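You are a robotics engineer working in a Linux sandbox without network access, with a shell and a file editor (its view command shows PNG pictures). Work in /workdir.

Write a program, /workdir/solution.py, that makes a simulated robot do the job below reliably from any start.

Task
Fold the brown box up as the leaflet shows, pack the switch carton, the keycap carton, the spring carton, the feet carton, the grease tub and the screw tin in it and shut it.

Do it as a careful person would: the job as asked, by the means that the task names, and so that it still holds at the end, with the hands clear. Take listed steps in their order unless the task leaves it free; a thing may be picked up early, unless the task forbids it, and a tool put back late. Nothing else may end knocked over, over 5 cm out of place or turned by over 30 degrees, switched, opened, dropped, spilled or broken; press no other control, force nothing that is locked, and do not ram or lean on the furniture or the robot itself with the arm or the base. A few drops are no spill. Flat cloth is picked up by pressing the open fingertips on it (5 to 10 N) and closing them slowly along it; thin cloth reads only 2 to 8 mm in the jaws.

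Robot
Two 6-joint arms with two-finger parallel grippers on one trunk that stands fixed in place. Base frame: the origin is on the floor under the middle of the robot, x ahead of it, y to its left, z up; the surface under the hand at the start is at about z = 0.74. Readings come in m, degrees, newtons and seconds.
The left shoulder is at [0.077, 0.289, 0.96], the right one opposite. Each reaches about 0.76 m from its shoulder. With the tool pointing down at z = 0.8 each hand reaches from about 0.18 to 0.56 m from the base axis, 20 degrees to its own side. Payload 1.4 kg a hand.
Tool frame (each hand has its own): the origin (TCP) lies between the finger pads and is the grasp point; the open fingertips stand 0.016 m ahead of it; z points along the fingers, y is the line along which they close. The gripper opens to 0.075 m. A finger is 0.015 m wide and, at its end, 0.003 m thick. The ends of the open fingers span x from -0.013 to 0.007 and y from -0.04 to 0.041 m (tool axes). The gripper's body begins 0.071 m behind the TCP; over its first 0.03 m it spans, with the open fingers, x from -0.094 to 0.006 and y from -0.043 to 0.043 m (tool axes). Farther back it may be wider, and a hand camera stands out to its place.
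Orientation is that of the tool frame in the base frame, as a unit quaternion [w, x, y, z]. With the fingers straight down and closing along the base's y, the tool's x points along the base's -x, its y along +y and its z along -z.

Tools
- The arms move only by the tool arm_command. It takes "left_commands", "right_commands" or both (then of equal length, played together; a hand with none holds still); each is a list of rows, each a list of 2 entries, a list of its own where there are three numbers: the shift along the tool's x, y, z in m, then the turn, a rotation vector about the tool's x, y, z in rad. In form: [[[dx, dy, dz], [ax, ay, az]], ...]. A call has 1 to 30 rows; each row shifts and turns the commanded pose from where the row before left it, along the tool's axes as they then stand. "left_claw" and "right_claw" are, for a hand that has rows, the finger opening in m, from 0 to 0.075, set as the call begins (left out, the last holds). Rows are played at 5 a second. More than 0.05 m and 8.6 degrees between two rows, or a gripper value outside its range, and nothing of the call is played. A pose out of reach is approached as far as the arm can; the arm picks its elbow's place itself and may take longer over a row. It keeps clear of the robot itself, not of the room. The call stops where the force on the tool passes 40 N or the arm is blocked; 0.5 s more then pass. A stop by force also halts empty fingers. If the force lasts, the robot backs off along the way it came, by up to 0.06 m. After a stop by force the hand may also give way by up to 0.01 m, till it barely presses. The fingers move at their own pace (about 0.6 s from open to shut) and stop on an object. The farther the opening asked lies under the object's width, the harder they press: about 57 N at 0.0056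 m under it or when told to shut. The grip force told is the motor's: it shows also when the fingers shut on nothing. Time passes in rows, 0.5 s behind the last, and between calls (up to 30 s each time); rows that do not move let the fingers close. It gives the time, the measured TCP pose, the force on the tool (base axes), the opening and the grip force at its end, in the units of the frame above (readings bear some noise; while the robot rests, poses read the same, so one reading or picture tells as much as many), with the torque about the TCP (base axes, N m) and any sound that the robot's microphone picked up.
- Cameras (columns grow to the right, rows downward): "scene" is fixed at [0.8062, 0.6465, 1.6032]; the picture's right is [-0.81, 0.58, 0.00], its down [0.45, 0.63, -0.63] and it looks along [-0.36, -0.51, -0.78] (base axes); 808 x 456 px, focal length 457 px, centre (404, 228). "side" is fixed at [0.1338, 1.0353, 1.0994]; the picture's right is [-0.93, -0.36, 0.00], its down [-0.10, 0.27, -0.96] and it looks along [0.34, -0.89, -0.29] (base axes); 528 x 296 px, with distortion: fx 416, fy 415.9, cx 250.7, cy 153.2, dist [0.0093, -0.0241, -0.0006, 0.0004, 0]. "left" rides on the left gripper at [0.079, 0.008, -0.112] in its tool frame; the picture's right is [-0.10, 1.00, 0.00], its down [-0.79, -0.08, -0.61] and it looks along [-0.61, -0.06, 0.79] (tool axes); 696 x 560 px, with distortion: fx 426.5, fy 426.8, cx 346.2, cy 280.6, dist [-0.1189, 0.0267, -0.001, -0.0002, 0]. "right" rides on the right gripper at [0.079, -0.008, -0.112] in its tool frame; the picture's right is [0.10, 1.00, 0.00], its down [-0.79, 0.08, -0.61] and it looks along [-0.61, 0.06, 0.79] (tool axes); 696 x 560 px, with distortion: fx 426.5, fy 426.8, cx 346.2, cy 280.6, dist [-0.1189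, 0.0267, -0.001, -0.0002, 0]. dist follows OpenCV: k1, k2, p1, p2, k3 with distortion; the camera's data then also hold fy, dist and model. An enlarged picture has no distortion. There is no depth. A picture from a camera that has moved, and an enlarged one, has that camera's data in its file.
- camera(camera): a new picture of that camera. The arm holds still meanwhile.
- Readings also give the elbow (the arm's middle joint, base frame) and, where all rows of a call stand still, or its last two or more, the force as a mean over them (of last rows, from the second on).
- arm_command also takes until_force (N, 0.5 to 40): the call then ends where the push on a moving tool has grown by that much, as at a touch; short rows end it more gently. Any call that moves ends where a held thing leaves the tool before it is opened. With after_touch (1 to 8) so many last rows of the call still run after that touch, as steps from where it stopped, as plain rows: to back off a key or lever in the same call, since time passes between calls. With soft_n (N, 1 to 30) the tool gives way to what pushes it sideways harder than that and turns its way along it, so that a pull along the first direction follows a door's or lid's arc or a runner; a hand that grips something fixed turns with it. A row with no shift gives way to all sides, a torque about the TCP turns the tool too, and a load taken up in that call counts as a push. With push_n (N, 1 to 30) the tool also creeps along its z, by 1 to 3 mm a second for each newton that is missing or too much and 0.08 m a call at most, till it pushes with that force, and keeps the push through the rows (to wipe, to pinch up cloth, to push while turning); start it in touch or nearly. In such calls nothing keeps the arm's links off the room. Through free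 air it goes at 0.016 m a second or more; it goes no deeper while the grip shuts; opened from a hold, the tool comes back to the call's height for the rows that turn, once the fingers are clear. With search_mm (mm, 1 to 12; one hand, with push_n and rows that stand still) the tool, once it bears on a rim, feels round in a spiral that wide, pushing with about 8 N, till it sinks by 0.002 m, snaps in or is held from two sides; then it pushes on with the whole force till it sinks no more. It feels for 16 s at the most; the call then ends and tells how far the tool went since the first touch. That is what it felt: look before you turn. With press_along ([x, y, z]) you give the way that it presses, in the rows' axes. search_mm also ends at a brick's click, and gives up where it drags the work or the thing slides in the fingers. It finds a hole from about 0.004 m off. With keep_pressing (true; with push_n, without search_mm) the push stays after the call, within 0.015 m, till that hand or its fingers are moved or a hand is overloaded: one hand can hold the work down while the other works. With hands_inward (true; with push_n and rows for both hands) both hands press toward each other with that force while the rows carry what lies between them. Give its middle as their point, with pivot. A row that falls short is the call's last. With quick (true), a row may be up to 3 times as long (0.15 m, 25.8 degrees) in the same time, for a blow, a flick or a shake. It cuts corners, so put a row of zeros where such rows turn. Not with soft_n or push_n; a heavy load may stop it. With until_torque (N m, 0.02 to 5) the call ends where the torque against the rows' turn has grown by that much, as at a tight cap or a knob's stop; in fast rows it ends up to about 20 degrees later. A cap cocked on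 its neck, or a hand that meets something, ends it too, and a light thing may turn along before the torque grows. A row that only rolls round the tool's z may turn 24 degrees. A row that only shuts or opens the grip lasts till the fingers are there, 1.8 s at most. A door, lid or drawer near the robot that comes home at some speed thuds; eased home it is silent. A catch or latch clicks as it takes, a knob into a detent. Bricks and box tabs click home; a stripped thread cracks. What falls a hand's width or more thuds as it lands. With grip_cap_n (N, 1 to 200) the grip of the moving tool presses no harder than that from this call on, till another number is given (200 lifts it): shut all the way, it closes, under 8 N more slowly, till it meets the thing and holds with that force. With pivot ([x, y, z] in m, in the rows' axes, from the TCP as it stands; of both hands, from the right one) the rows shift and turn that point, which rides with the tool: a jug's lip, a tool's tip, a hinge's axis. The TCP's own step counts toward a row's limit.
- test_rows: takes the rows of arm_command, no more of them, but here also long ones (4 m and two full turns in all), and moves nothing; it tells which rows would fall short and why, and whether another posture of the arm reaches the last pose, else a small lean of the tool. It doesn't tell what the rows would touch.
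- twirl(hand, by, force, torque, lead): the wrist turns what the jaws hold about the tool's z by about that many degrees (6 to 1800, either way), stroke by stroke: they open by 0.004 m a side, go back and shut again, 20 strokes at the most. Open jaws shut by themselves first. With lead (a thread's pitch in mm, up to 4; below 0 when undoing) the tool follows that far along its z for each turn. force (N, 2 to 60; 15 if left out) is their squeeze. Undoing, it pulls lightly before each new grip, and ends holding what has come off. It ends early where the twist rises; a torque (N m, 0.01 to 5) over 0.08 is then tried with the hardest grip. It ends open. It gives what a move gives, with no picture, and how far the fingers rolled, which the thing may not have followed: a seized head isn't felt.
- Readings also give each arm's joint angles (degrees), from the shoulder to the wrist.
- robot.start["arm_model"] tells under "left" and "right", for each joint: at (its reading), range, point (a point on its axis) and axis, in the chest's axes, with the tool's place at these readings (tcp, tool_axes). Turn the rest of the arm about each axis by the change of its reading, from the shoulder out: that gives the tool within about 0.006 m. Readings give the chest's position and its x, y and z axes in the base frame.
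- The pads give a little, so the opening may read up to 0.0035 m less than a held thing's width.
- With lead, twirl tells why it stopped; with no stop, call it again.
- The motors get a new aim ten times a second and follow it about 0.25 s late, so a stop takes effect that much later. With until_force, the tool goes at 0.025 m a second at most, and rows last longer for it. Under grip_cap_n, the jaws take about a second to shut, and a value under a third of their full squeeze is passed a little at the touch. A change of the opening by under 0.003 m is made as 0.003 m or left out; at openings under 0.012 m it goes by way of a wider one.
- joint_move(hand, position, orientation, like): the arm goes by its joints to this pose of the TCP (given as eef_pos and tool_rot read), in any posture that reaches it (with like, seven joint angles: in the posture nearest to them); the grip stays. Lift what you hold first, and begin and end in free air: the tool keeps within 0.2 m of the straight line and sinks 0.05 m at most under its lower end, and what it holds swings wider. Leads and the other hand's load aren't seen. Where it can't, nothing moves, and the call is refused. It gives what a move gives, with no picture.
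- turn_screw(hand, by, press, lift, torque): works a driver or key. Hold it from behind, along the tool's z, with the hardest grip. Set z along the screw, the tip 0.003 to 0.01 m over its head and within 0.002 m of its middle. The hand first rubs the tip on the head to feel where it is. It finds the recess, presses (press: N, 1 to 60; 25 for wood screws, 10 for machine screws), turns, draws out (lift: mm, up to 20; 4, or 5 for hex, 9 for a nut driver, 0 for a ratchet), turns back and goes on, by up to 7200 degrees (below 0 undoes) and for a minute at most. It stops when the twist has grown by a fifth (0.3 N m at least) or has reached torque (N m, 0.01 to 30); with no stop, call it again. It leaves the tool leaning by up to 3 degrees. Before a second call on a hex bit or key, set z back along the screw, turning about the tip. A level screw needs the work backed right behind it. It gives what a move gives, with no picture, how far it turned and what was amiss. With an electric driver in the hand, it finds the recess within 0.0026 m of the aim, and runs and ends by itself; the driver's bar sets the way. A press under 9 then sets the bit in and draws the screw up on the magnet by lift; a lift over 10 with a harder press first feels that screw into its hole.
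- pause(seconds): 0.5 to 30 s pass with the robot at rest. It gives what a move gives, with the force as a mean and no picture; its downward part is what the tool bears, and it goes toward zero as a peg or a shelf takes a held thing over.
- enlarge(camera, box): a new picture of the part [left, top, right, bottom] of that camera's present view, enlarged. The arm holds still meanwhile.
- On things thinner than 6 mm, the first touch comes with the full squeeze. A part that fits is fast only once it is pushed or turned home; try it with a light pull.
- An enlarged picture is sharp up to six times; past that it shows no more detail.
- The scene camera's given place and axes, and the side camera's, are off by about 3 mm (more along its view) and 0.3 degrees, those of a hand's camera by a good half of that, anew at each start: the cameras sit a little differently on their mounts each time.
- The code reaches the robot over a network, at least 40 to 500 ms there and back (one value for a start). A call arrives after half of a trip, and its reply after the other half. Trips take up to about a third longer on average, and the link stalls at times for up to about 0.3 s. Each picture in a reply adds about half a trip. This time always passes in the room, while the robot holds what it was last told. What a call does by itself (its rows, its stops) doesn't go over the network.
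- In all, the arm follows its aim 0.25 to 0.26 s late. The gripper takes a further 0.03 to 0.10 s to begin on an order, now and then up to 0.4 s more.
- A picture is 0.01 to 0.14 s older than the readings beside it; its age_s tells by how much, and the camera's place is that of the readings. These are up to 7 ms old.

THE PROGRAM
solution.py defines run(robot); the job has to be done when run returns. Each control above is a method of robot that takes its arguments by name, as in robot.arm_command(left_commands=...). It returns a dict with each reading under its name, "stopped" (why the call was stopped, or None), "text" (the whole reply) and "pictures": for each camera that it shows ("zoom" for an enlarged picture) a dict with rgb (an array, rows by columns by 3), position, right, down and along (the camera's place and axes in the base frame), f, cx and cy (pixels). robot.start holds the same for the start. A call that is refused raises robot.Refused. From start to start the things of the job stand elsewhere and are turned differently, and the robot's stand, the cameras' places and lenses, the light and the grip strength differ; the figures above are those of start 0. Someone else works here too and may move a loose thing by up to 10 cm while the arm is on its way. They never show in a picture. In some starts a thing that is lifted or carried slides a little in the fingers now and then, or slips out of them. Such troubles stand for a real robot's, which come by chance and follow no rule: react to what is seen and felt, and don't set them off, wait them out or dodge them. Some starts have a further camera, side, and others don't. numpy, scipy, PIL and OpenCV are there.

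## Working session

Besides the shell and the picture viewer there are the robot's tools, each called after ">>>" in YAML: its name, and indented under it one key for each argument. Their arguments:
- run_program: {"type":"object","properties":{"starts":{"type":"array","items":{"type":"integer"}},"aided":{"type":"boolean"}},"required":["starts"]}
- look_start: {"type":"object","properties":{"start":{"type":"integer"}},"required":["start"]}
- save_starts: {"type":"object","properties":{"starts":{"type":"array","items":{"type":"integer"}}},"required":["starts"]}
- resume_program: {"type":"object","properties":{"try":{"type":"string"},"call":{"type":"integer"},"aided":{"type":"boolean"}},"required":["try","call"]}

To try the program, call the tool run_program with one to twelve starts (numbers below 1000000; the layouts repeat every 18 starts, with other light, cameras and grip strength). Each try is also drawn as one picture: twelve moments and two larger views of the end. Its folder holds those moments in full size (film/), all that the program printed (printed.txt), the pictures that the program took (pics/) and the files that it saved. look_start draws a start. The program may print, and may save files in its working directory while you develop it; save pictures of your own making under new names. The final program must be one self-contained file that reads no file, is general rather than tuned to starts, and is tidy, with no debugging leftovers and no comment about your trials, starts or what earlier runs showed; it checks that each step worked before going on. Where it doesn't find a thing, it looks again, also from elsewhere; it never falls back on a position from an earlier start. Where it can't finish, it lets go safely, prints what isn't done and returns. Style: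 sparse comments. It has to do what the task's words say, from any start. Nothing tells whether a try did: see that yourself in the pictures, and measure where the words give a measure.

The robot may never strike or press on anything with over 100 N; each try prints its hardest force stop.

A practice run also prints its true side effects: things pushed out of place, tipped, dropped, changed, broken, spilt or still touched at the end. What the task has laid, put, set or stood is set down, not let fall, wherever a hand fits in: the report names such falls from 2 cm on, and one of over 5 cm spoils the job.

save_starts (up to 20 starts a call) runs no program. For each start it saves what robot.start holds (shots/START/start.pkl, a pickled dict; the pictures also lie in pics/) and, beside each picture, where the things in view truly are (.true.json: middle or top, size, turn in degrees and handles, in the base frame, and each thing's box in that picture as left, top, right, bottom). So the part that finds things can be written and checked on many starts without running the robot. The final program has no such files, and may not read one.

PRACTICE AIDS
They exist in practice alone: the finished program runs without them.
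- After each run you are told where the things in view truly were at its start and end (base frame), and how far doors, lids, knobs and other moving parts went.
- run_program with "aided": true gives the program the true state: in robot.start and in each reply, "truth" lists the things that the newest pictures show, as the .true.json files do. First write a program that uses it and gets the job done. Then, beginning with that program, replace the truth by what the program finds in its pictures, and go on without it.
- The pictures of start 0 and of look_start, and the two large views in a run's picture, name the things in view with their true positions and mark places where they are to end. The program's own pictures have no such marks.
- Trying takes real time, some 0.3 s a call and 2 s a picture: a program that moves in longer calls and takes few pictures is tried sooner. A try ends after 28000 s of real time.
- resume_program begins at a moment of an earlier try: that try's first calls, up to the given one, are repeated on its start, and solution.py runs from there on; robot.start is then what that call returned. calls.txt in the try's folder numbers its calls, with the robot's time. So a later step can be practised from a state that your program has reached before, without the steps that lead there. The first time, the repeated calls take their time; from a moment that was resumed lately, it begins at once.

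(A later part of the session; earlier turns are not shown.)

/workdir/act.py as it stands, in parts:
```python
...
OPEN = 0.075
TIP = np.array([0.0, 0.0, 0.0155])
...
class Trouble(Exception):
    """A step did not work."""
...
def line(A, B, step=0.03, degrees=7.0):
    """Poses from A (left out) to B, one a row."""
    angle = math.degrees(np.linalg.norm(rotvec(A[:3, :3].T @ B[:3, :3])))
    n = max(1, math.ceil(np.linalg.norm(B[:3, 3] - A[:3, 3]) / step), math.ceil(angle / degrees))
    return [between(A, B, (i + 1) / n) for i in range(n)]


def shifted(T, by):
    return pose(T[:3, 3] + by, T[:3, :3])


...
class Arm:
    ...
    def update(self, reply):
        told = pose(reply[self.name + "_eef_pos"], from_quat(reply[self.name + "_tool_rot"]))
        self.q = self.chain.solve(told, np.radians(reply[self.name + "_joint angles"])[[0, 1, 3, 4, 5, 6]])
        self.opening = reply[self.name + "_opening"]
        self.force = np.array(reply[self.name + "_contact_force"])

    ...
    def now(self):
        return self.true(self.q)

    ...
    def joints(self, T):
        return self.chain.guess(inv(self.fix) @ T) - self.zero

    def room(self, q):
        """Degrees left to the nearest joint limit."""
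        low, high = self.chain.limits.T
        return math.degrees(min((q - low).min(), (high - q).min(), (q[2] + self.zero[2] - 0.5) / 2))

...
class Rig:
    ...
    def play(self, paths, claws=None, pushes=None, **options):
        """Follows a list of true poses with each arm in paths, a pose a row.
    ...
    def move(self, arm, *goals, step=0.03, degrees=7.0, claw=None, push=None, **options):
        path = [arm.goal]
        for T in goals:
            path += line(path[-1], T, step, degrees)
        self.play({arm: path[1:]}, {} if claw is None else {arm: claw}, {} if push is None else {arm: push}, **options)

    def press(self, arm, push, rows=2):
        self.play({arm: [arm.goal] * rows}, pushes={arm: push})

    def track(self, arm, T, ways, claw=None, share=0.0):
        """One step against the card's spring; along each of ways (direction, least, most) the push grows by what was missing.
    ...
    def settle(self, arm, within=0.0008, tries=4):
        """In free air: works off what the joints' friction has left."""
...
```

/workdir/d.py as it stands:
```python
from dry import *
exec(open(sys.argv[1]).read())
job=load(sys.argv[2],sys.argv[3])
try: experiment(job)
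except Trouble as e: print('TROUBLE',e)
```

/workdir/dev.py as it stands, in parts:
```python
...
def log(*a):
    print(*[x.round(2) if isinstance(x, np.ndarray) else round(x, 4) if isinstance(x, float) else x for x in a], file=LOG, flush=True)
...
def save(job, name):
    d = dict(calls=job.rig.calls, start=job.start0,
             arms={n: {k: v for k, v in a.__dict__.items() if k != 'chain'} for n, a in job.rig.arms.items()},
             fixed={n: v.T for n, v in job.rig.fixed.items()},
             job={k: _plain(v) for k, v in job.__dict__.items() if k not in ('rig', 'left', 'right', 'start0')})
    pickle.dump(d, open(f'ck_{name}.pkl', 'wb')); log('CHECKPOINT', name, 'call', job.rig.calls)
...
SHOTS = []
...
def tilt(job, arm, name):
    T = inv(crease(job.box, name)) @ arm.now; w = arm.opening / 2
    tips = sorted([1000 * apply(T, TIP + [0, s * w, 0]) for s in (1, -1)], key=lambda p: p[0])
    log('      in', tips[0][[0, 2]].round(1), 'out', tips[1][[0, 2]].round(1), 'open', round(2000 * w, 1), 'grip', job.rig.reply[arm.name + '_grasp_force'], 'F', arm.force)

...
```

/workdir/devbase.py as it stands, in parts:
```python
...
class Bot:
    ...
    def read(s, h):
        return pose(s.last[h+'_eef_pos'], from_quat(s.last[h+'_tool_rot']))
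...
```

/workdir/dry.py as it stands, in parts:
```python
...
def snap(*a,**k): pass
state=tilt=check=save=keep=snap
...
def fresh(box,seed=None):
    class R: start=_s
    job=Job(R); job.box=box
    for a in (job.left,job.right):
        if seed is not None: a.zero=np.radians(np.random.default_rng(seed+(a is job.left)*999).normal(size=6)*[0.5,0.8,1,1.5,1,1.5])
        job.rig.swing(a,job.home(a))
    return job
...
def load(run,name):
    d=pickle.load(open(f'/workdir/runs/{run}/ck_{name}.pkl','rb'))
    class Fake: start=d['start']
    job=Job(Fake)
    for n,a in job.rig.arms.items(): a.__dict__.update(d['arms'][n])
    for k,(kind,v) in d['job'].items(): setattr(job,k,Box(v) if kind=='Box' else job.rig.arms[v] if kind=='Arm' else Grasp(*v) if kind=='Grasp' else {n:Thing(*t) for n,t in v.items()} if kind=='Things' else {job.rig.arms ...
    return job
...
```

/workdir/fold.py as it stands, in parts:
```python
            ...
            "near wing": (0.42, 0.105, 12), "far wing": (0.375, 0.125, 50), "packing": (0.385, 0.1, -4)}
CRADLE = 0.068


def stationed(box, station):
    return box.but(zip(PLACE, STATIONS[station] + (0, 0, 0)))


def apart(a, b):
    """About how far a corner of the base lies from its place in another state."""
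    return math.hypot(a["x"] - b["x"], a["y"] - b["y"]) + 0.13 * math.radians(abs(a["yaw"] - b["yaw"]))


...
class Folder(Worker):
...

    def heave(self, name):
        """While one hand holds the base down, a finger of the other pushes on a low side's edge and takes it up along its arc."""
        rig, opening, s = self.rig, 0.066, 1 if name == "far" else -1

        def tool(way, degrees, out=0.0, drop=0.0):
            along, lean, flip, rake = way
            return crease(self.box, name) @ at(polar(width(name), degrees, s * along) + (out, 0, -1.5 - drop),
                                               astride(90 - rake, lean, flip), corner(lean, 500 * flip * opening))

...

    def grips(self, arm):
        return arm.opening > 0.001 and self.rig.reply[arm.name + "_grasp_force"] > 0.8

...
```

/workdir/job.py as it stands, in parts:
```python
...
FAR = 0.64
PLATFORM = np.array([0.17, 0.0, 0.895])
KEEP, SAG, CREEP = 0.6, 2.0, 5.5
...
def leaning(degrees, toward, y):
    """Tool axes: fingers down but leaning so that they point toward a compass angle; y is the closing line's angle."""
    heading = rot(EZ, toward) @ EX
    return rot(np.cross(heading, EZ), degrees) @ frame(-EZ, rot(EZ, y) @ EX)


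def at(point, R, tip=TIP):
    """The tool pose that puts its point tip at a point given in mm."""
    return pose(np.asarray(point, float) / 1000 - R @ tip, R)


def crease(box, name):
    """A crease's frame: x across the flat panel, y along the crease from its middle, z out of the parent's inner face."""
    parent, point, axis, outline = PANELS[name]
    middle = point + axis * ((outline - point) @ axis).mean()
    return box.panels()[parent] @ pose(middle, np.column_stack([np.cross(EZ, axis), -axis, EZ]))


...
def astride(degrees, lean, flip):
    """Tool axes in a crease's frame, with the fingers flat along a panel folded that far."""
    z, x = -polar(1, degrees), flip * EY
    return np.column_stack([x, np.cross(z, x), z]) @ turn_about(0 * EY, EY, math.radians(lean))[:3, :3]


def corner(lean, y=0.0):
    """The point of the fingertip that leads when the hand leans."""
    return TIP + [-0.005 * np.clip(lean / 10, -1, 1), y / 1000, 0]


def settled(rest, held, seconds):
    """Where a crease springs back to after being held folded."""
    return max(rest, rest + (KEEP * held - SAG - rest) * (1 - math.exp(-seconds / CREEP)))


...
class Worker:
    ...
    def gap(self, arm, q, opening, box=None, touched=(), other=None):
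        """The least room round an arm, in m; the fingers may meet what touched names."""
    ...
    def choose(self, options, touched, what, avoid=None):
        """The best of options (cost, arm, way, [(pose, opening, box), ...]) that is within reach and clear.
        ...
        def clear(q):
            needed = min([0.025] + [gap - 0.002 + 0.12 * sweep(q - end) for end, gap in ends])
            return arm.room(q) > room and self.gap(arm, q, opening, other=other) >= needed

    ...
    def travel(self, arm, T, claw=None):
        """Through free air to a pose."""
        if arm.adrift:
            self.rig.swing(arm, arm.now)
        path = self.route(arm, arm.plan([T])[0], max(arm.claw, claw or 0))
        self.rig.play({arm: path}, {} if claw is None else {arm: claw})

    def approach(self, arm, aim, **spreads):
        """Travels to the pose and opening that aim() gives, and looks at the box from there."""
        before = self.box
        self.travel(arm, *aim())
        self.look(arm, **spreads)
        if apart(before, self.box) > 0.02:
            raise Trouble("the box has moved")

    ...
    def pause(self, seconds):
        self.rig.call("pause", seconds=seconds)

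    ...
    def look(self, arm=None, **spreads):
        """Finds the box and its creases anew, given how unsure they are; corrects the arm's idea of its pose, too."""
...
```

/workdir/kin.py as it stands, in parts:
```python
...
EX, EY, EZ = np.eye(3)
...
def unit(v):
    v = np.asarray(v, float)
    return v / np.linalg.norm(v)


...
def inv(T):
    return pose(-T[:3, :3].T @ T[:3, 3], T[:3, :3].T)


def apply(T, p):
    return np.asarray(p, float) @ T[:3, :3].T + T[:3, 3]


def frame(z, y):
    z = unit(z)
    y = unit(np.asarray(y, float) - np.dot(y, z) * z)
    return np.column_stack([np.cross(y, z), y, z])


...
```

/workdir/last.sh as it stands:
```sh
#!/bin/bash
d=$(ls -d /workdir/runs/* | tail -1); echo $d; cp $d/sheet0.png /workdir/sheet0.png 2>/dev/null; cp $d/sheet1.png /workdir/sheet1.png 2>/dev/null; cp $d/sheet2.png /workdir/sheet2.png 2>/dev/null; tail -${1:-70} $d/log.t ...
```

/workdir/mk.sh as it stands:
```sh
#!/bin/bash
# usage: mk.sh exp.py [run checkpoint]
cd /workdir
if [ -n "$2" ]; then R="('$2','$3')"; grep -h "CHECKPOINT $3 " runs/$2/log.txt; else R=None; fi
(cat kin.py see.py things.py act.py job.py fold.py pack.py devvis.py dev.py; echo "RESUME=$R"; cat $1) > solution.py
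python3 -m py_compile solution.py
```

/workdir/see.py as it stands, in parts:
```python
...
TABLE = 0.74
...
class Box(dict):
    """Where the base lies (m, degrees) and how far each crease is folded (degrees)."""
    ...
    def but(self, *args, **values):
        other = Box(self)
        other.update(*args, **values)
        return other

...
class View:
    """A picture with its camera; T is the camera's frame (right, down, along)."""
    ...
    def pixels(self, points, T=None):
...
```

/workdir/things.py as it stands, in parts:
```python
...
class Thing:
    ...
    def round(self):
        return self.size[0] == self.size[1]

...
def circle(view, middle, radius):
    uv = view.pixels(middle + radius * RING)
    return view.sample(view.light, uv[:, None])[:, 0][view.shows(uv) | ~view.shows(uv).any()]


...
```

View /workdir/tmp.png

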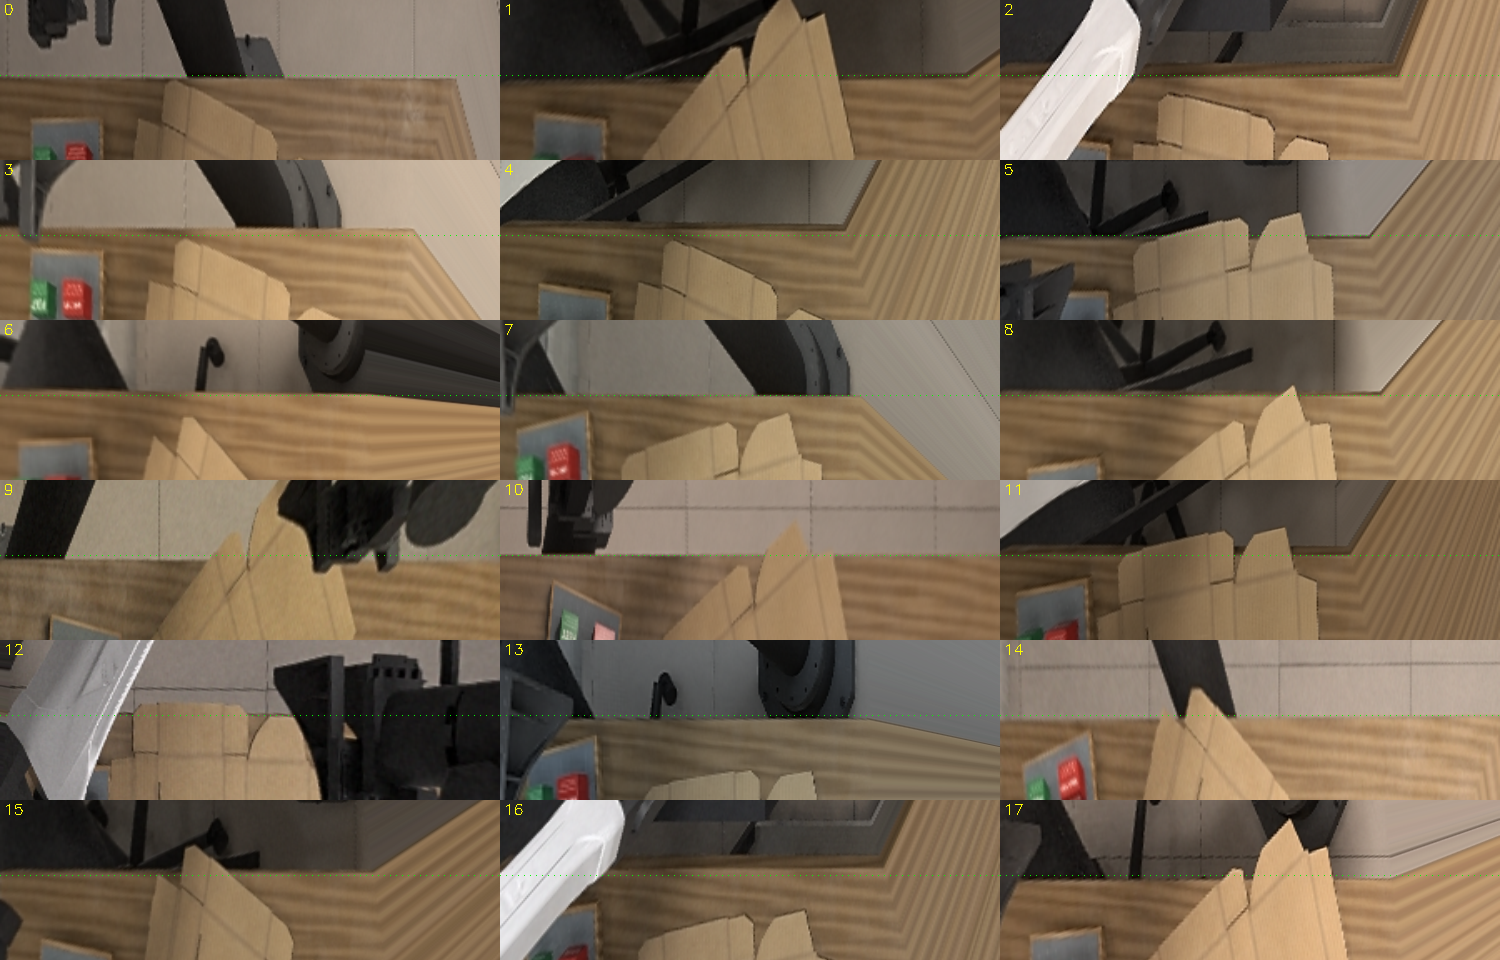

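```bash
cd /workdir && cat > t33.py <<'EOF'
import dry
from dry import *
dry.QUIET=True
job=fresh(Box()); name='near'
def tool(box,way,opening,degrees,lift=0):
    along,lean,flip=way
    return crease(box,name)@at((-7,along,1.5+lift),astride(degrees,lean,flip),corner(lean,-flip*opening/2))
for y in (0.2,0.23):
  for yaw in (-15,0,12,22,32):
    for arm in (job.left,job.right):
      best=[]
      for way in itertools.product((-40,0,40),(-30,-20,-10,0,10,20,30),(1,-1)):
        box=Box(x=0,y=y,yaw=yaw); box['x']=0.293-apply(crease(box,name),np.array([-7,way[0],0])/1000)[0]
        for rake in (25,18):
          r=min(arm.room(arm.joints(T)) for T in (tool(box,way,72,90-rake,30),tool(box,way,72,90-rake)))
          g=job.gap(arm,arm.joints(tool(box,way,72,90-rake,30)),0.072,box,('near','base','table'),[]); why=job.why
          if r<4 or (g<0.004 and why!=1): continue
          tau=max([t for t in range(0,70,3) if arm.room(arm.joints(tool(box,way,55,90+t)))>4]+[-1])
          best.append((tau,rake,round(r),way)); break
      best.sort(key=lambda b:-(min(b[0],55)+b[1]-0.3*abs(b[3][1])))
      print(y,yaw,arm.name,best[:3])
EOF
timeout 560 python3 t33.py
```

```text
0.2 -15 left [(51, 18, 21, (-40, 20, 1)), (51, 18, 16, (0, 20, 1)), (51, 18, 13, (40, 20, 1))]
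0.2 -15 right []
0.2 0 left []
0.2 0 right []
0.2 12 left [(45, 18, 40, (-40, 20, -1)), (42, 18, 48, (0, 20, -1)), (42, 18, 48, (-40, 30, -1))]
0.2 12 right []
0.2 22 left [(45, 18, 48, (-40, 20, -1)), (42, 18, 44, (0, 20, -1)), (39, 18, 39, (40, 20, -1))]
0.2 22 right []
0.2 32 left [(45, 18, 42, (-40, 20, -1)), (45, 18, 37, (0, 20, -1)), (39, 25, 30, (-40, 30, -1))]
0.2 32 right [(30, 25, 8, (0, 30, -1)), (21, 25, 5, (-40, 30, -1)), (24, 18, 4, (0, 20, -1))]
0.23 -15 left [(51, 18, 25, (-40, 20, 1)), (51, 18, 20, (0, 20, 1)), (51, 18, 15, (40, 20, 1))]
0.23 -15 right []
0.23 0 left []
0.23 0 right []
0.23 12 left [(48, 18, 34, (-40, 20, -1)), (45, 18, 42, (0, 20, -1)), (45, 18, 43, (-40, 30, -1))]
0.23 12 right []
0.23 22 left [(48, 18, 44, (-40, 20, -1)), (45, 18, 47, (0, 20, -1)), (42, 18, 43, (40, 20, -1))]
0.23 22 right []
0.23 32 left [(48, 18, 46, (-40, 20, -1)), (45, 18, 41, (0, 20, -1)), (45, 18, 36, (40, 20, -1))]
0.23 32 right [(30, 25, 8, (40, 30, -1)), (24, 25, 5, (0, 30, -1)), (24, 18, 5, (40, 20, -1))]
```

```bash
cd /workdir && python3 - <<'EOF'
s=open('fold.py').read()
a=s.index('    def heave(self, name):'); b=s.index('    def grips(self, arm):')
new='''    def drag(self, goal):
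        """Presses the open left fingers on the flat base and slides the blank over the table."""
        rig, arm = self.rig, self.left

        def tool(box, way, lift=0.0):
            return box.frame @ at((way[0], way[1], 1.5 + lift), leaning(0, 0, way[2]))

        options = [(0.05 * math.hypot(way[0], way[1] - 30) + 0.1 * abs(way[2] % 180 - 90), arm, way,
                    [(tool(box, way, lift), OPEN, box) for box in (self.box, goal) for lift in (0, 40)])
                   for way in itertools.product((0, -30, -60), (30, 0), range(0, 360, 30))]
        way = self.choose(options, ("base", "table"), "the base")[1]
        arm.contact = TIP
        self.approach(arm, lambda: (tool(self.box, way, 40), OPEN))
        rig.move(arm, tool(self.box, way, 8), tool(self.box, way), step=0.008)
        rig.press(arm, -8 * EZ, 4)
        start, moved = self.box, self.box.but(x=goal["x"], y=goal["y"])
        along = unit(moved.frame[:3, 3] - start.frame[:3, 3])
        rig.play({arm: line(arm.goal, tool(moved, way), 0.006)}, pushes={arm: [3 * along - 8 * EZ]})
        state(self, arm); snap(self, 'dragged', size=0.5)
        for _ in range(3):
            rig.track(arm, arm.goal, [(along, 0, 7), (EZ, -8, -8)])
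            state(self, arm)
        rig.press(arm, -10 * EZ)
        rig.move(arm, tool(goal, way), degrees=2.5)
        state(self, arm); snap(self, 'turned', size=0.5)
        self.box = Box(goal)
        rig.press(arm, 0 * EZ, 4)
        rig.move(arm, tool(goal, way, 40), step=0.015)
        self.look(arm, x=0.015, y=0.015, yaw=8)

    def hook(self):
        """With the near side jutting over the table's edge, one fingertip bears on its crease while the other lifts it from below."""
        rig, arm, rest = self.rig, self.left, max(self.box["near"], 0.0)
        edge = apply(rig.fixed["scene"].T @ inv(rig.fixed["scene"].told), [EDGE, self.box["y"], TABLE])[0]
        first = 72 + rest

        def tool(way, opening, degrees, lift=0.0):
            along, lean, flip = way[:3]
            return crease(self.box, "near") @ at((-3, along, 1.5 + lift), astride(degrees, lean, flip), corner(lean, -flip * opening / 2))

        def inland(way):
            return 1000 * (apply(crease(self.box, "near"), np.array([-3, way[0], 0]) / 1000)[0] - edge)

        options = [(0.2 * abs(way[1]) + abs(inland(way) - 22) - 0.5 * way[3], arm, way,
                    [(tool(way, 70, first, 30), 0.07, self.box), (tool(way, 54, 90 + way[3]), 0.054, self.box.but(near=way[3] + 18))])
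                   for way in itertools.product(range(-60, 61, 15), (0, 10, -10, 20, -20, 30), (1, -1), (48, 44, 40, 35))
                   if 10 < inland(way) < 34]
        way = self.choose(options, ("near", "base", "table"), "the near side's edge")[1]
        arm.contact = corner(way[1], -way[2] * 35)
        self.approach(arm, lambda: (tool(way, 70, first, 50), 0.07), near=3)
        rig.move(arm, tool(way, 70, first, 7), step=0.012)
        rig.settle(arm)
        rig.move(arm, tool(way, 70, first), step=0.003)
        rig.press(arm, -9 * EZ, 4)
        tilt(self, arm, "near")
        rig.play({arm: [tool(way, 53, first)] * 7}, {arm: 0.0}, grip_cap_n=4)
        shut = 1000 * arm.opening
        arm.contact = corner(way[1], -way[2] * shut / 2)
        tilt(self, arm, "near"); snap(self, 'shut')
        for degrees in np.linspace(first, 90 + way[3], 4)[1:]:
            rig.move(arm, tool(way, shut, degrees), degrees=3, claw=0.0)
            tilt(self, arm, "near"); snap(self, f'{degrees:.0f}')
        self.pause(14)
        tilt(self, arm, "near")
        self.box["near"] = settled(rest, way[3] + 18, 14)
        rig.move(arm, tool(way, shut, 100), degrees=4)
        rig.play({arm: [tool(way, 72, 100)] * 3}, {arm: 0.072}, grip_cap_n=200)
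        rig.press(arm, 0 * EZ, 4)
        rig.move(arm, tool(way, 72, 100, 10), tool(way, 72, 95, 55), step=0.015)
        self.look(arm, near=8)

'''
s=s[:a]+new+s[b:]
s=s.replace("CRADLE = 0.068\n","CRADLE = 0.068\nEDGE = 0.274\n")
open('fold.py','w').write(s)
EOF
cat > h1.py <<'EOF'
def experiment(job):
    for _ in range(3):
        goal=stationed(job.box,'sides')
        if apart(job.box,goal)<0.015: break
        job.drag(goal)
    save(job,'dragged')
    job.hook()
    snap(job,'end'); save(job,'hooked')
EOF
python3 d.py h1.py 051_start0 0; ./mk.sh h1.py 051_start0 0
```

```text
choose the base left (0, 0, 90) -6.0 of 39
      route left 15 rows, direct 14 0.3 s
choose the near side's edge left (30, 10, -1, 40) -16.6 of 82
      route left 43 rows, direct 13 0.9 s
CHECKPOINT 0 call 33
```

>>> resume_program:
  try: "051_start0"
  call: 33
  aided: true

```text
start 0: the program ran to its end; ended at 91 s after 15 calls; force stops 0; side effects: none; picture: runs/056_start0/film.png
truly, at the start (base frame, m): brown box middle [0.454, 0.197, 0.741], turned -13.0 degrees; switch carton middle [0.376, -0.094, 0.762], turned -89.0 degrees; brown box inside top [0.455, 0.199, 0.743], turned -13.0 degrees; keycap carton middle [0.473, -0.173, 0.763], turned -89.0 degrees; spring carton middle [0.566, -0.091, 0.761], turned -89.0 degrees; feet carton middle [0.378, -0.174, 0.761], turned -89.0 degrees; grease tub middle [0.471, -0.093, 0.762], turned -89.0 degrees; screw tin middle [0.568, -0.171, 0.761], turned -89.0 degrees; brown box left front ear middle [0.306, 0.12, 0.741], turned to -0.0 degrees (shut 90.0, open 0.0); brown box front wall middle [0.431, 0.091, 0.741], turned to -0.0 degrees (shut 90.0, open 0.0); brown box wall top middle [0.424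, 0.062, 0.741], turned to -0.0 degrees (shut 90.0, open 0.0); brown box left side middle [0.329, 0.225, 0.741], turned to 0.0 degrees (shut 90.0, open 0.0); brown box inner wall middle [0.418, 0.034, 0.741], turned to -0.0 degrees (shut 90.0, open 0.0); spare parts board middle [0.472, -0.133, 0.746], turned -89.0 degrees; brown box left back ear middle [0.353, 0.33, 0.741], turned to 0.0 degrees (shut 90.0, open 0.0); brown box right front ear middle [0.556, 0.064, 0.741], turned to -0.0 degrees (shut 90.0, open 0.0)
truly, at the end (base frame, m): brown box middle [0.417, 0.203, 0.741], turned -14.0 degrees; switch carton middle [0.376, -0.094, 0.762], turned -89.0 degrees; brown box inside top [0.417, 0.204, 0.743], turned -14.0 degrees; keycap carton middle [0.473, -0.173, 0.763], turned -89.0 degrees; spring carton middle [0.566, -0.091, 0.761], turned -89.0 degrees; feet carton middle [0.378, -0.174, 0.761], turned -89.0 degrees; grease tub middle [0.471, -0.093, 0.762], turned -89.0 degrees; screw tin middle [0.568, -0.171, 0.761], turned -89.0 degrees; brown box left side middle [0.292, 0.233, 0.742], turned to 0.1 degrees (shut 90.0, open 0.0); brown box front wall middle [0.391, 0.098, 0.742], turned to 0.0 degrees (shut 90.0, open 0.0); brown box back wall middle [0.442, 0.308, 0.741], turned to 0.0 degrees (shut 90.0, open 0.0); brown box wall top middle [0.384, 0.069, 0.742], turned to 0.0 degrees (shut 90.0, open 0.0); brown box left front ear middle [0.267, 0.129, 0.742], turned to 0.0 degrees (shut 90.0, open 0.0); brown box right side middle [0.541, 0.173, 0.742], turned to 0.1 degrees (shut 90.0, open 0.0); brown box left back ear middle [0.318, 0.338, 0.742], turned to 0.1 degrees (shut 90.0, open 0.0); brown box inner wall middle [0.377, 0.04, 0.742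], turned to -0.0 degrees (shut 90.0, open 0.0)
truly, parts that move: brown box left front ear turns from 90 (shut) to 0 (open) degrees: -0 at the start, -0 to -0 on the way, 0 at the end; brown box front wall turns from 90 (shut) to 0 (open) degrees: -0 at the start, -0 to -0 on the way, 0 at the end; brown box wall top turns from 90 (shut) to 0 (open) degrees: -0 at the start, -0 to -0 on the way, 0 at the end; brown box left side turns from 90 (shut) to 0 (open) degrees: 0 at the start, 0 to 0.1 on the way, 0.1 at the end; brown box inner wall turns from 90 (shut) to 0 (open) degrees: -0 at the start, -0 to -0 on the way, -0 at the end; brown box left back ear turns from 90 (shut) to 0 (open) degrees: 0 at the start, 0 to 0.1 on the way, 0.1 at the end; brown box right front ear turns from 90 (shut) to 0 (open) degrees: -0 at the start, -0 to -0 on the way, -0 at the end; brown box left lid wing turns from 90 (shut) to 0 (open) degrees: 0 at the start, 0 to 0 on the way, 0 at the end
FAILED
```

```bash
cd /workdir && ./last.sh 60 150
```

```text
/workdir/runs/056_start0
choose the base left (0, 0, 90) -6.0 of 39
look 36 0.82/205 0.81/26 [ 0.2  0.6 -0.4] err -9.7 11.6 1.7 
     left tip [-56.   -4.7   1. ] lag [ 3.5  0.4 -0.5] push [-3.  -0.3 -8. ] F [3.6 0.8 6.4] open 74.9 grip 0.0
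[0] dragged | x 0.4158 y 0.2026 yaw -14.0 z 0.741 tilt 0 
     left tip [-57.3  -4.9   0.8] lag [ 2.2  0.2 -0.7] push [-3.2 -0.3 -8. ] F [3.3 0.6 9.3] open 74.9 grip 0.0
     left tip [-62.7  -5.    1. ] lag [-3.2  0.1 -0.5] push [-3.4 -0.3 -8. ] F [4.  0.4 5.3] open 74.9 grip 0.2
     left tip [-62.6  -5.1   1. ] lag [-3.1  0.1 -0.5] push [-3.2 -0.3 -8. ] F [2.4 0.1 6.3] open 74.9 grip 0.2
     left tip [-81.1 -10.5   1.2] lag [-21.6  -5.4  -0.3] push [  0.   0. -10.] F [-1.9 -1.7  9.8] open 74.9 grip 0.0
[1] turned | x 0.4129 y 0.2029 yaw -14.3 z 0.741 tilt 0 
Traceback (most recent call last):
  File "solution.py", line 2298, in run
    experiment(job)
    ~~~~~~~~~~^^^^^
  File "solution.py", line 2338, in experiment
    job.drag(goal)
    ~~~~~~~~^^^^^^
  File "solution.py", line 1487, in drag
    self.look(arm, x=0.015, y=0.015, yaw=8)
    ~~~~~~~~~^^^^^^^^^^^^^^^^^^^^^^^^^^^^^^
  File "solution.py", line 1310, in look
    free.update(x=0.006, y=0.006, yaw=2.0, **spreads)
    ~~~~~~~~~~~^^^^^^^^^^^^^^^^^^^^^^^^^^^^^^^^^^^^^^
TypeError: dict.update() got multiple values for keyword argument 'x'
```

```bash
cd /workdir && cat > t34.py <<'EOF'
from dry import *
ims=[]
for n in (0,9,12,3,13,17):
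    s=pickle.load(open(f'shots/{n}/start.pkl','rb')); k='side' if 'side' in s['pictures'] and n in (0,3) else 'scene'; v=View(s['pictures'][k])
    im=v.rgb.copy()
    if k=='side': im=cv2.resize(im,None,fx=1.53,fy=1.54); sc=1.535
    else: sc=1
    for z,c in ((0.89,(0,255,0)),(0.85,(255,0,0))):
        for y in np.arange(-0.35,0.351,0.025):
            u=v.pixels(np.array([0.155,y,z]))*sc; cv2.circle(im,tuple(int(a) for a in u),1,c,-1)
    ims.append(cv2.resize(im,(808,456)))
Image.fromarray(np.vstack([np.hstack(ims[i:i+2]) for i in range(0,4,2)])).save('tmp.png')
EOF
python3 t34.py
```

```text
(no output)
```

View /workdir/tmp.png

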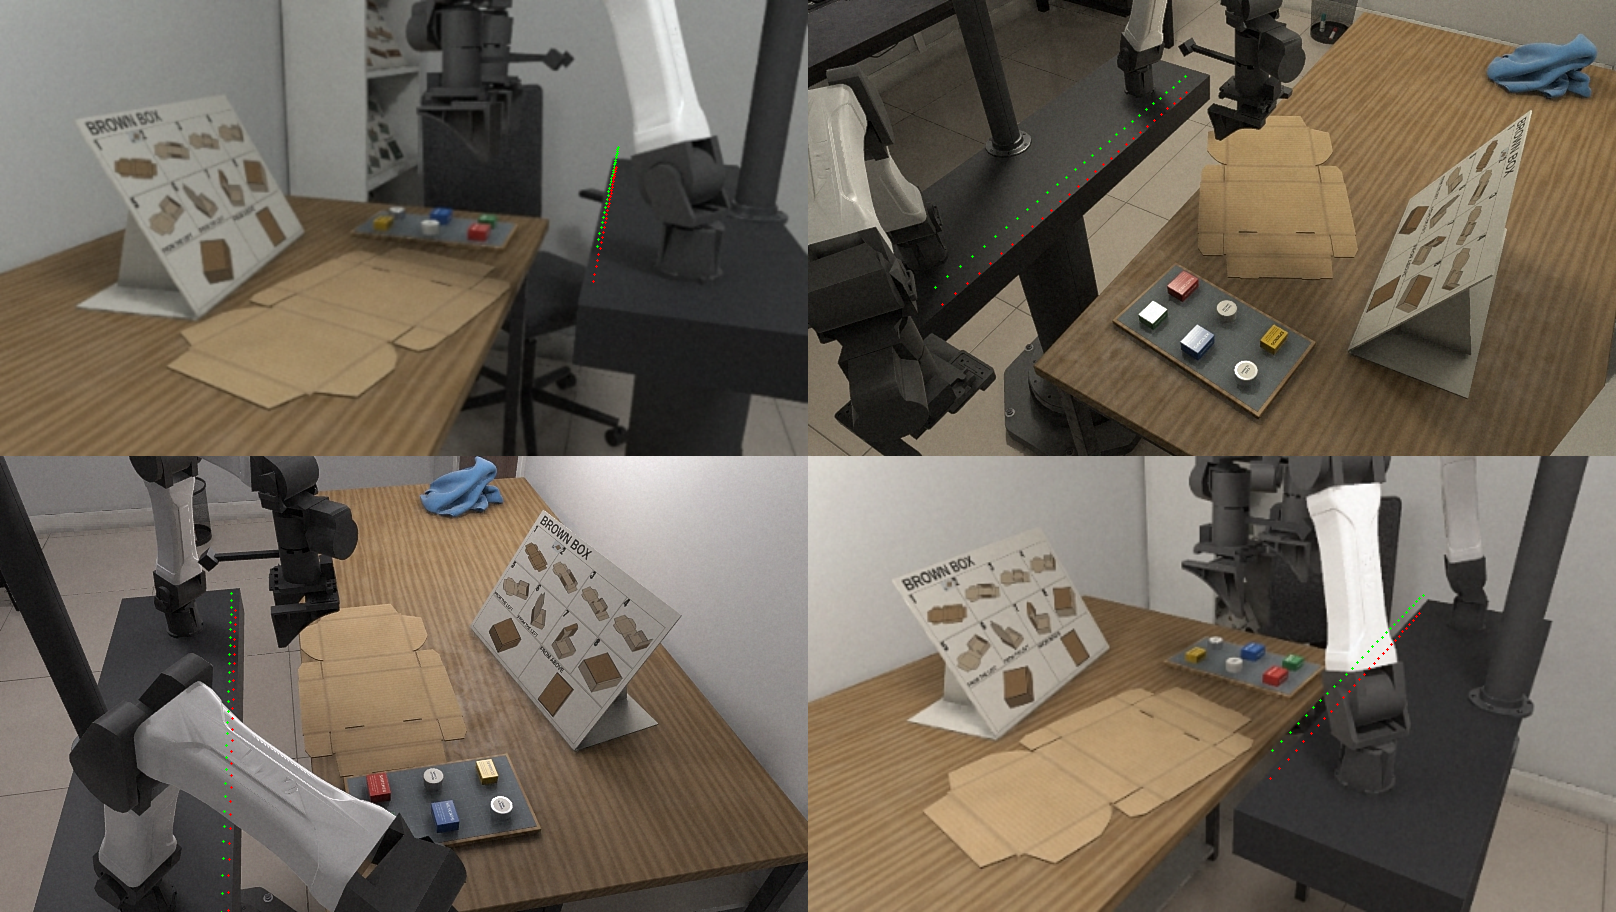

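```bash
cd /workdir && cat > t35.py <<'EOF'
from dry import *
from scipy.optimize import least_squares
def V(n,k): return View(pickle.load(open(f'shots/{n}/start.pkl','rb'))['pictures'][k])
obs={'top':[(V(0,'side'),(580/1.535,306/1.54)),(V(3,'side'),(427/1.535,355/1.54)),(V(9,'scene'),(401,73)),(V(12,'scene'),(238,133))],
     'bottom':[(V(0,'side'),(575/1.535,365/1.54)),(V(3,'side'),(425/1.535,398/1.54)),(V(9,'scene'),(401,98))]}
for k,o in obs.items():
    r=least_squares(lambda p:np.concatenate([v.pixels(p)-u for v,u in o]),[0.17,0.4,0.85]); print(k,r.x,r.fun.round(1))
EOF
python3 t35.py
```

```text
top [0.1612 0.4325 0.8544] [ 1.   0.1 -1.3 -0.2 -1.5  2.2  0.5 -1.9]
bottom [0.1613 0.4335 0.7922] [ 0.5 -0.3 -1.4  0.1 -1.1  0.4]
```

```bash
cd /workdir && sed -i 's/PLATFORM = np.array(\[0.17, 0.0, 0.895\])/PLATFORM = np.array([0.163, 0.0, 0.865])/' job.py && sed -i 's/for y in (0.2,0.23):/for y in (0.15,0.22):/; s/for yaw in (-15,0,12,22,32):/for yaw in (-28,-15,-7,0,7,15,30):/; s/for arm in (job.left,job.right):/for arm in (job.left,):/; s/for rake in (25,18):/for rake in (22,18,14):/; s/0.293-apply/0.288-apply/; s/(-7,along/(-3,along/; s/\[-7,way/[-3,way/; s/tool(box,way,72,/tool(box,way,66,/g; s/,0.072,box/,0.066,box/' t33.py && timeout 560 python3 t33.py
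```

```text
0.15 -28 left [(51, 22, 14, (-40, 10, 1)), (51, 18, 11, (-40, 0, 1)), (48, 22, 12, (0, 10, 1))]
0.15 -15 left [(51, 22, 6, (-40, 10, 1)), (48, 22, 5, (0, 0, 1)), (51, 22, 6, (0, 10, 1))]
0.15 -7 left [(54, 22, 6, (-40, 20, 1)), (54, 22, 5, (0, 20, 1)), (54, 22, 6, (40, 20, 1))]
0.15 0 left [(51, 18, 20, (-40, 0, -1)), (54, 18, 4, (-40, 10, 1)), (57, 18, 4, (-40, 20, 1))]
0.15 7 left [(54, 18, 18, (-40, -10, -1)), (51, 18, 26, (-40, 0, -1)), (54, 18, 25, (0, -10, -1))]
0.15 15 left [(51, 22, 32, (-40, 0, -1)), (51, 22, 40, (0, 0, -1)), (51, 22, 48, (40, 0, -1))]
0.15 30 left [(57, 18, 47, (-40, 0, -1)), (57, 18, 45, (0, 0, -1)), (57, 18, 41, (40, 0, -1))]
0.22 -28 left [(54, 18, 16, (-40, 0, 1)), (51, 22, 23, (-40, 10, 1)), (51, 22, 18, (0, 10, 1))]
0.22 -15 left [(51, 22, 6, (-40, 0, 1)), (51, 22, 12, (-40, 10, 1)), (51, 22, 8, (0, 10, 1))]
0.22 -7 left [(54, 22, 13, (-40, 20, 1)), (54, 22, 8, (0, 20, 1)), (54, 22, 5, (40, 20, 1))]
0.22 0 left [(54, 18, 4, (0, 0, 1)), (51, 18, 9, (-40, 0, -1)), (54, 18, 5, (-40, 10, 1))]
0.22 7 left [(54, 18, 8, (-40, -10, -1)), (51, 18, 14, (-40, 0, -1)), (54, 18, 13, (0, -10, -1))]
0.22 15 left [(54, 22, 18, (-40, 0, -1)), (54, 22, 25, (0, 0, -1)), (51, 22, 33, (40, 0, -1))]
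0.22 30 left [(57, 18, 32, (-40, 0, -1)), (54, 22, 41, (-40, 10, -1)), (57, 18, 39, (0, 0, -1))]
```

```bash
cd /workdir && python3 - <<'EOF'
s=open('job.py').read()
s=s.replace("free.update(x=0.006, y=0.006, yaw=2.0, **spreads)","free.update(dict(x=0.006, y=0.006, yaw=2.0), **spreads)")
open('job.py','w').write(s)
EOF
cat > h2.py <<'EOF'
def experiment(job):
    self=job; rig=self.rig; arm=self.left
    for opening,N,step,lean,d in ((0,13,0.006,0,-1),(0,5,0.006,0,1),(0,13,0.002,0,-1),(0.075,13,0.006,0,1),(0,8,0.006,20,-1),(0,8,0.006,20,1)):
        tool=lambda lift=0: self.box.frame @ at((-20, 40, 1.5 + lift), leaning(lean, 0, 90))
        self.travel(arm,tool(30),opening)
        rig.move(arm,tool(8),tool(),step=0.008); rig.press(arm,-N*EZ,4)
        snap(self,'a',size=0.3); p=arm.now[:3,3]; b=job.tb
        rig.press(arm,-N*EZ+d*0.3*N*EX,3)
        rig.move(arm,shifted(arm.goal,d*0.04*EX),step=step)
        snap(self,'b',size=0.3); log(opening,N,step,lean,d,'finger',1000*(arm.now[:3,3]-p),'blank',round(1000*(job.tb['x']-b['x']),1),round(1000*(job.tb['y']-b['y']),1),round(job.tb['yaw']-b['yaw'],1)); state(self,arm)
        rig.press(arm,-N*EZ,3); rig.press(arm,0*EZ,3); rig.move(arm,shifted(arm.goal,0.03*EZ),step=0.015)
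        for k in ('x','y','yaw'): self.box[k]+=job.tb[k]-b[k]
    SHOTS.clear()
EOF
./mk.sh h2.py 051_start0 0
```

```text
CHECKPOINT 0 call 33
```

>>> resume_program:
  try: "051_start0"
  call: 33
  aided: true

```text
start 0: the program ran to its end; ended at 159 s after 67 calls; force stops 0; side effects: none; picture: runs/057_start0/film.png
truly, at the start (base frame, m): brown box middle [0.454, 0.197, 0.741], turned -13.0 degrees; switch carton middle [0.376, -0.094, 0.762], turned -89.0 degrees; brown box inside top [0.455, 0.199, 0.743], turned -13.0 degrees; keycap carton middle [0.473, -0.173, 0.763], turned -89.0 degrees; spring carton middle [0.566, -0.091, 0.761], turned -89.0 degrees; feet carton middle [0.378, -0.174, 0.761], turned -89.0 degrees; grease tub middle [0.471, -0.093, 0.762], turned -89.0 degrees; screw tin middle [0.568, -0.171, 0.761], turned -89.0 degrees; brown box left front ear middle [0.306, 0.12, 0.741], turned to -0.0 degrees (shut 90.0, open 0.0); brown box front wall middle [0.431, 0.091, 0.741], turned to -0.0 degrees (shut 90.0, open 0.0); brown box wall top middle [0.424, 0.062, 0.741], turned to -0.0 degrees (shut 90.0, open 0.0); brown box left side middle [0.329, 0.225, 0.741], turned to 0.0 degrees (shut 90.0, open 0.0); brown box inner wall middle [0.418, 0.034, 0.741], turned to -0.0 degrees (shut 90.0, open 0.0); spare parts board middle [0.472, -0.133, 0.746], turned -89.0 degrees; brown box left back ear middle [0.353, 0.33, 0.741], turned to 0.0 degrees (shut 90.0, open 0.0); brown box right front ear middle [0.556, 0.064, 0.741], turned to -0.0 degrees (shut 90.0, open 0.0)
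truly, at the end (base frame, m): brown box middle [0.431, 0.2, 0.741], turned -13.0 degrees; switch carton middle [0.376, -0.094, 0.762], turned -89.0 degrees; brown box inside top [0.432, 0.202, 0.743], turned -13.0 degrees; keycap carton middle [0.473, -0.173, 0.763], turned -89.0 degrees; spring carton middle [0.566, -0.091, 0.761], turned -89.0 degrees; feet carton middle [0.378, -0.174, 0.761], turned -89.0 degrees; grease tub middle [0.471, -0.093, 0.762], turned -89.0 degrees; screw tin middle [0.568, -0.171, 0.761], turned -89.0 degrees; brown box back wall middle [0.456, 0.305, 0.741], turned to 0.0 degrees (shut 90.0, open 0.0); brown box right side middle [0.556, 0.17, 0.742], turned to 0.2 degrees (shut 90.0, open 0.0); brown box left side middle [0.307, 0.23, 0.742], turned to 0.1 degrees (shut 90.0, open 0.0); brown box right back ear middle [0.581, 0.275, 0.742], turned to 0.2 degrees (shut 90.0, open 0.0); brown box left back ear middle [0.332, 0.334, 0.742], turned to 0.1 degrees (shut 90.0, open 0.0); brown box front wall middle [0.406, 0.095, 0.742], turned to 0.0 degrees (shut 90.0, open 0.0); brown box lid middle [0.48, 0.405, 0.742], turned to -0.0 degrees (shut 90.0, open 0.0); brown box wall top middle [0.399, 0.066, 0.742], turned to 0.0 degrees (shut 90.0, open 0.0)
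truly, parts that move: brown box left front ear turns from 90 (shut) to 0 (open) degrees: -0 at the start, -0 to -0 on the way, -0 at the end; brown box front wall turns from 90 (shut) to 0 (open) degrees: -0 at the start, -0 to 0.1 on the way, 0 at the end; brown box wall top turns from 90 (shut) to 0 (open) degrees: -0 at the start, -0 to -0 on the way, 0 at the end; brown box left side turns from 90 (shut) to 0 (open) degrees: 0 at the start, 0 to 0.1 on the way, 0.1 at the end; brown box inner wall turns from 90 (shut) to 0 (open) degrees: -0 at the start, -0 to -0 on the way, -0 at the end; brown box left back ear turns from 90 (shut) to 0 (open) degrees: 0 at the start, 0 to 0.1 on the way, 0.1 at the end; brown box right front ear turns from 90 (shut) to 0 (open) degrees: -0 at the start, -0 to -0 on the way, -0 at the end; brown box left lid wing turns from 90 (shut) to 0 (open) degrees: 0 at the start, 0 to 0 on the way, 0 at the end
```

```bash
cd /workdir && ./last.sh 60 150 | grep -v "^\["
```

```text
/workdir/runs/057_start0
0 13 0.006 0 -1 finger [-25.98  -0.28   1.18] blank -21.0 0.6 -0.5
     left tip [-45.1  34.7   0.4] lag [14.2  2.3 -1.1] push [ -3.8  -0.7 -13. ] F [5.9 1.  7.5] open 0.0 grip 40.7
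0 5 0.006 0 1 finger [29.91  0.09  0.4 ] blank 19.3 -0.5 0.5
     left tip [ 8.8 47.7  0.9] lag [-10.5  -0.2  -0.6] push [ 1.5  0.3 -5. ] F [-4.5 -0.6  4.9] open 0.0 grip 40.2
0 13 0.002 0 -1 finger [-25.9    0.22   1.16] blank -21.1 0.9 -0.7
     left tip [-44.3  36.1   0.3] lag [14.9  3.7 -1.2] push [ -3.8  -0.7 -13. ] F [ 4.8  0.6 10.6] open 0.0 grip 40.8
0.075 13 0.006 0 1 finger [14.97  1.76  0.65] blank 9.6 0.5 0.1
     left tip [-6.  46.4 -0. ] lag [-25.2  -1.6  -1.5] push [  3.8   0.8 -13. ] F [-6.8 -1.3 13. ] open 74.9 grip 0.0
0 8 0.006 20 -1 finger [-31.05  -0.21   0.55] blank -20.6 2.0 -0.5
     left tip [-49.7  34.1   2.5] lag [9.5 2.1 1. ] push [-2.4 -0.5 -8. ] F [4.1 0.2 6.7] open 0.0 grip 44.1
0 8 0.006 20 1 finger [ 4.51  1.12 -0.6 ] blank 0.2 -0.0 -0.1
     left tip [-16.2  42.3   0.7] lag [-35.4  -6.   -0.8] push [ 2.3  0.5 -8. ] F [-7.8 -0.9 18. ] open 0.0 grip 43.7
```

```bash
cd /workdir && python3 - <<'EOF'
s=open('fold.py').read()
a=s.index('    def drag(self, goal):'); b=s.index('    def hook(self):')
new='''    def inland(self, along=0.0):
        """How far a point of the near crease lies from the table's edge, in mm."""
        scene = self.rig.fixed["scene"]
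        return 1000 * (apply(scene.told @ inv(scene.T) @ crease(self.box, "near"), along / 1000 * EY)[0] - EDGE)

    def drag(self):
        """Presses the shut left fingers on the flat base and slides the blank till its near side juts over the table's edge."""
        rig, arm = self.rig, self.left
        for _ in range(6):
            if abs(self.inland() - 19) < 7:
                return
            shift = np.array([(19 - self.inland()) / 1000, max(0.2 - self.box["y"], 0), 0])

            def tool(way, lift=0.0):
                return self.box.frame @ at((way[0], 50, 1.5 + lift), leaning(0, 0, way[1]))

            options = [(-0.1 * way[0], arm, way, [(tool(way, lift), 0, self.box) for lift in (0, 40)] + [(shifted(tool(way), shift), 0, self.box)])
                       for way in itertools.product((0, -30, -60), range(0, 360, 30))]
            way = self.choose(options, ("base", "near", "table"), "the base")[1]
            arm.contact = TIP
            self.travel(arm, tool(way, 40), 0.0)
            rig.move(arm, tool(way, 8), tool(way), step=0.008)
            rig.press(arm, -11 * EZ, 4)
            rig.press(arm, 4.7 * unit(shift) - 11 * EZ, 3)
            rig.move(arm, shifted(tool(way), 1.1 * shift), step=0.008)
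            state(self, arm)
            rig.press(arm, -11 * EZ, 3)
            rig.press(arm, 0 * EZ, 3)
            rig.move(arm, shifted(arm.goal, 0.04 * EZ), step=0.015)
            self.box = self.box.but(x=self.box["x"] + shift[0], y=self.box["y"] + shift[1])
            self.look(arm, x=0.015, y=0.015, yaw=5)
        raise Trouble("the blank doesn't slide")

'''
s=s[:a]+new+s[b:]
a=s.index('        edge = apply(rig.fixed["scene"].T'); b=s.index('        first = 72 + rest')
s=s[:a]+s[b:]
a=s.index('        def inland(way):'); b=s.index('        options = [(0.2 * abs(way[1]) + abs(inland(way)')
s=s[:a]+s[b:]
s=s.replace("abs(inland(way) - 22)","abs(self.inland(way[0]) - 19)").replace("if 10 < inland(way) < 34]","if 8 < self.inland(way[0]) < 30]")
s=s.replace("(tool(way, 70, first, 30), 0.07, self.box)","(tool(way, 66, first, 30), 0.066, self.box)").replace("-way[2] * 35)","-way[2] * 33)").replace("(tool(way, 70, first, 50), 0.07)","(tool(way, 66, first, 50), 0.066)").replace("tool(way, 70, first","tool(way, 66, first").replace("(48, 44, 40, 35))","(50, 46, 42, 37))")
open('fold.py','w').write(s)
EOF
cat > h1.py <<'EOF'
def experiment(job):
    job.drag()
    save(job,'dragged')
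    job.hook()
    snap(job,'end'); save(job,'hooked')
EOF
python3 d.py h1.py 051_start0 0; ./mk.sh h1.py 051_start0 0
```

```text
choose the base left (0, 0) -7.5 of 24
      route left 14 rows, direct 13 0.2 s
choose the near side's edge left (0, 0, 1, 50) -28.9 of 325
      route left 28 rows, direct 24 1.1 s
CHECKPOINT 0 call 33
```

>>> resume_program:
  try: "051_start0"
  call: 33
  aided: true

```text
start 0: the program ran to its end; ended at 146 s after 42 calls; force stops 0; side effects: none; picture: runs/058_start0/film.png
truly, at the start (base frame, m): brown box middle [0.454, 0.197, 0.741], turned -13.0 degrees; switch carton middle [0.376, -0.094, 0.762], turned -89.0 degrees; brown box inside top [0.455, 0.199, 0.743], turned -13.0 degrees; keycap carton middle [0.473, -0.173, 0.763], turned -89.0 degrees; spring carton middle [0.566, -0.091, 0.761], turned -89.0 degrees; feet carton middle [0.378, -0.174, 0.761], turned -89.0 degrees; grease tub middle [0.471, -0.093, 0.762], turned -89.0 degrees; screw tin middle [0.568, -0.171, 0.761], turned -89.0 degrees; brown box left front ear middle [0.306, 0.12, 0.741], turned to -0.0 degrees (shut 90.0, open 0.0); brown box front wall middle [0.431, 0.091, 0.741], turned to -0.0 degrees (shut 90.0, open 0.0); brown box wall top middle [0.424, 0.062, 0.741], turned to -0.0 degrees (shut 90.0, open 0.0); brown box left side middle [0.329, 0.225, 0.741], turned to 0.0 degrees (shut 90.0, open 0.0); brown box inner wall middle [0.418, 0.034, 0.741], turned to -0.0 degrees (shut 90.0, open 0.0); spare parts board middle [0.472, -0.133, 0.746], turned -89.0 degrees; brown box left back ear middle [0.353, 0.33, 0.741], turned to 0.0 degrees (shut 90.0, open 0.0); brown box right front ear middle [0.556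, 0.064, 0.741], turned to -0.0 degrees (shut 90.0, open 0.0)
truly, at the end (base frame, m): brown box middle [0.393, 0.2, 0.741], turned -13.0 degrees; switch carton middle [0.376, -0.094, 0.762], turned -89.0 degrees; brown box inside top [0.393, 0.201, 0.743], turned -13.0 degrees; keycap carton middle [0.473, -0.173, 0.763], turned -89.0 degrees; spring carton middle [0.566, -0.091, 0.761], turned -89.0 degrees; feet carton middle [0.378, -0.174, 0.761], turned -89.0 degrees; grease tub middle [0.471, -0.093, 0.762], turned -89.0 degrees; screw tin middle [0.568, -0.171, 0.761], turned -89.0 degrees; brown box left side middle [0.274, 0.227, 0.758], turned to 37.9 degrees (shut 90.0, open 0.0); brown box left back ear middle [0.298, 0.332, 0.758], turned to 0.1 degrees (shut 90.0, open 0.0); brown box left front ear middle [0.249, 0.123, 0.758], turned to -0.0 degrees (shut 90.0, open 0.0); brown box back wall middle [0.417, 0.305, 0.742], turned to 0.0 degrees (shut 90.0, open 0.0); brown box left lid wing middle [0.327, 0.435, 0.742], turned to 0.0 degrees (shut 90.0, open 0.0); brown box front wall middle [0.368, 0.094, 0.742], turned to 0.3 degrees (shut 90.0, open 0.0); brown box wall top middle [0.362, 0.065, 0.742], turned to 0.0 degrees (shut 90.0, open 0.0); brown box lid middle [0.441, 0.406, 0.742], turned to -0.1 degrees (shut 90.0, open 0.0)
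truly, parts that move: brown box left front ear turns from 90 (shut) to 0 (open) degrees: -0 at the start, -0 to -0 on the way, -0 at the end; brown box front wall turns from 90 (shut) to 0 (open) degrees: -0 at the start, -0 to 0.3 on the way, 0.3 at the end; brown box wall top turns from 90 (shut) to 0 (open) degrees: -0 at the start, -0 to -0 on the way, 0 at the end; brown box left side turns from 90 (shut) to 0 (open) degrees: 0 at the start, 0 to 76.7 on the way, 37.9 at the end; brown box inner wall turns from 90 (shut) to 0 (open) degrees: -0 at the start, -0 to -0 on the way, -0 at the end; brown box left back ear turns from 90 (shut) to 0 (open) degrees: 0 at the start, 0 to 0.1 on the way, 0.1 at the end; brown box right front ear turns from 90 (shut) to 0 (open) degrees: -0 at the start, -0 to -0 on the way, -0 at the end; brown box left lid wing turns from 90 (shut) to 0 (open) degrees: 0 at the start, 0 to 0 on the way, 0 at the end
```

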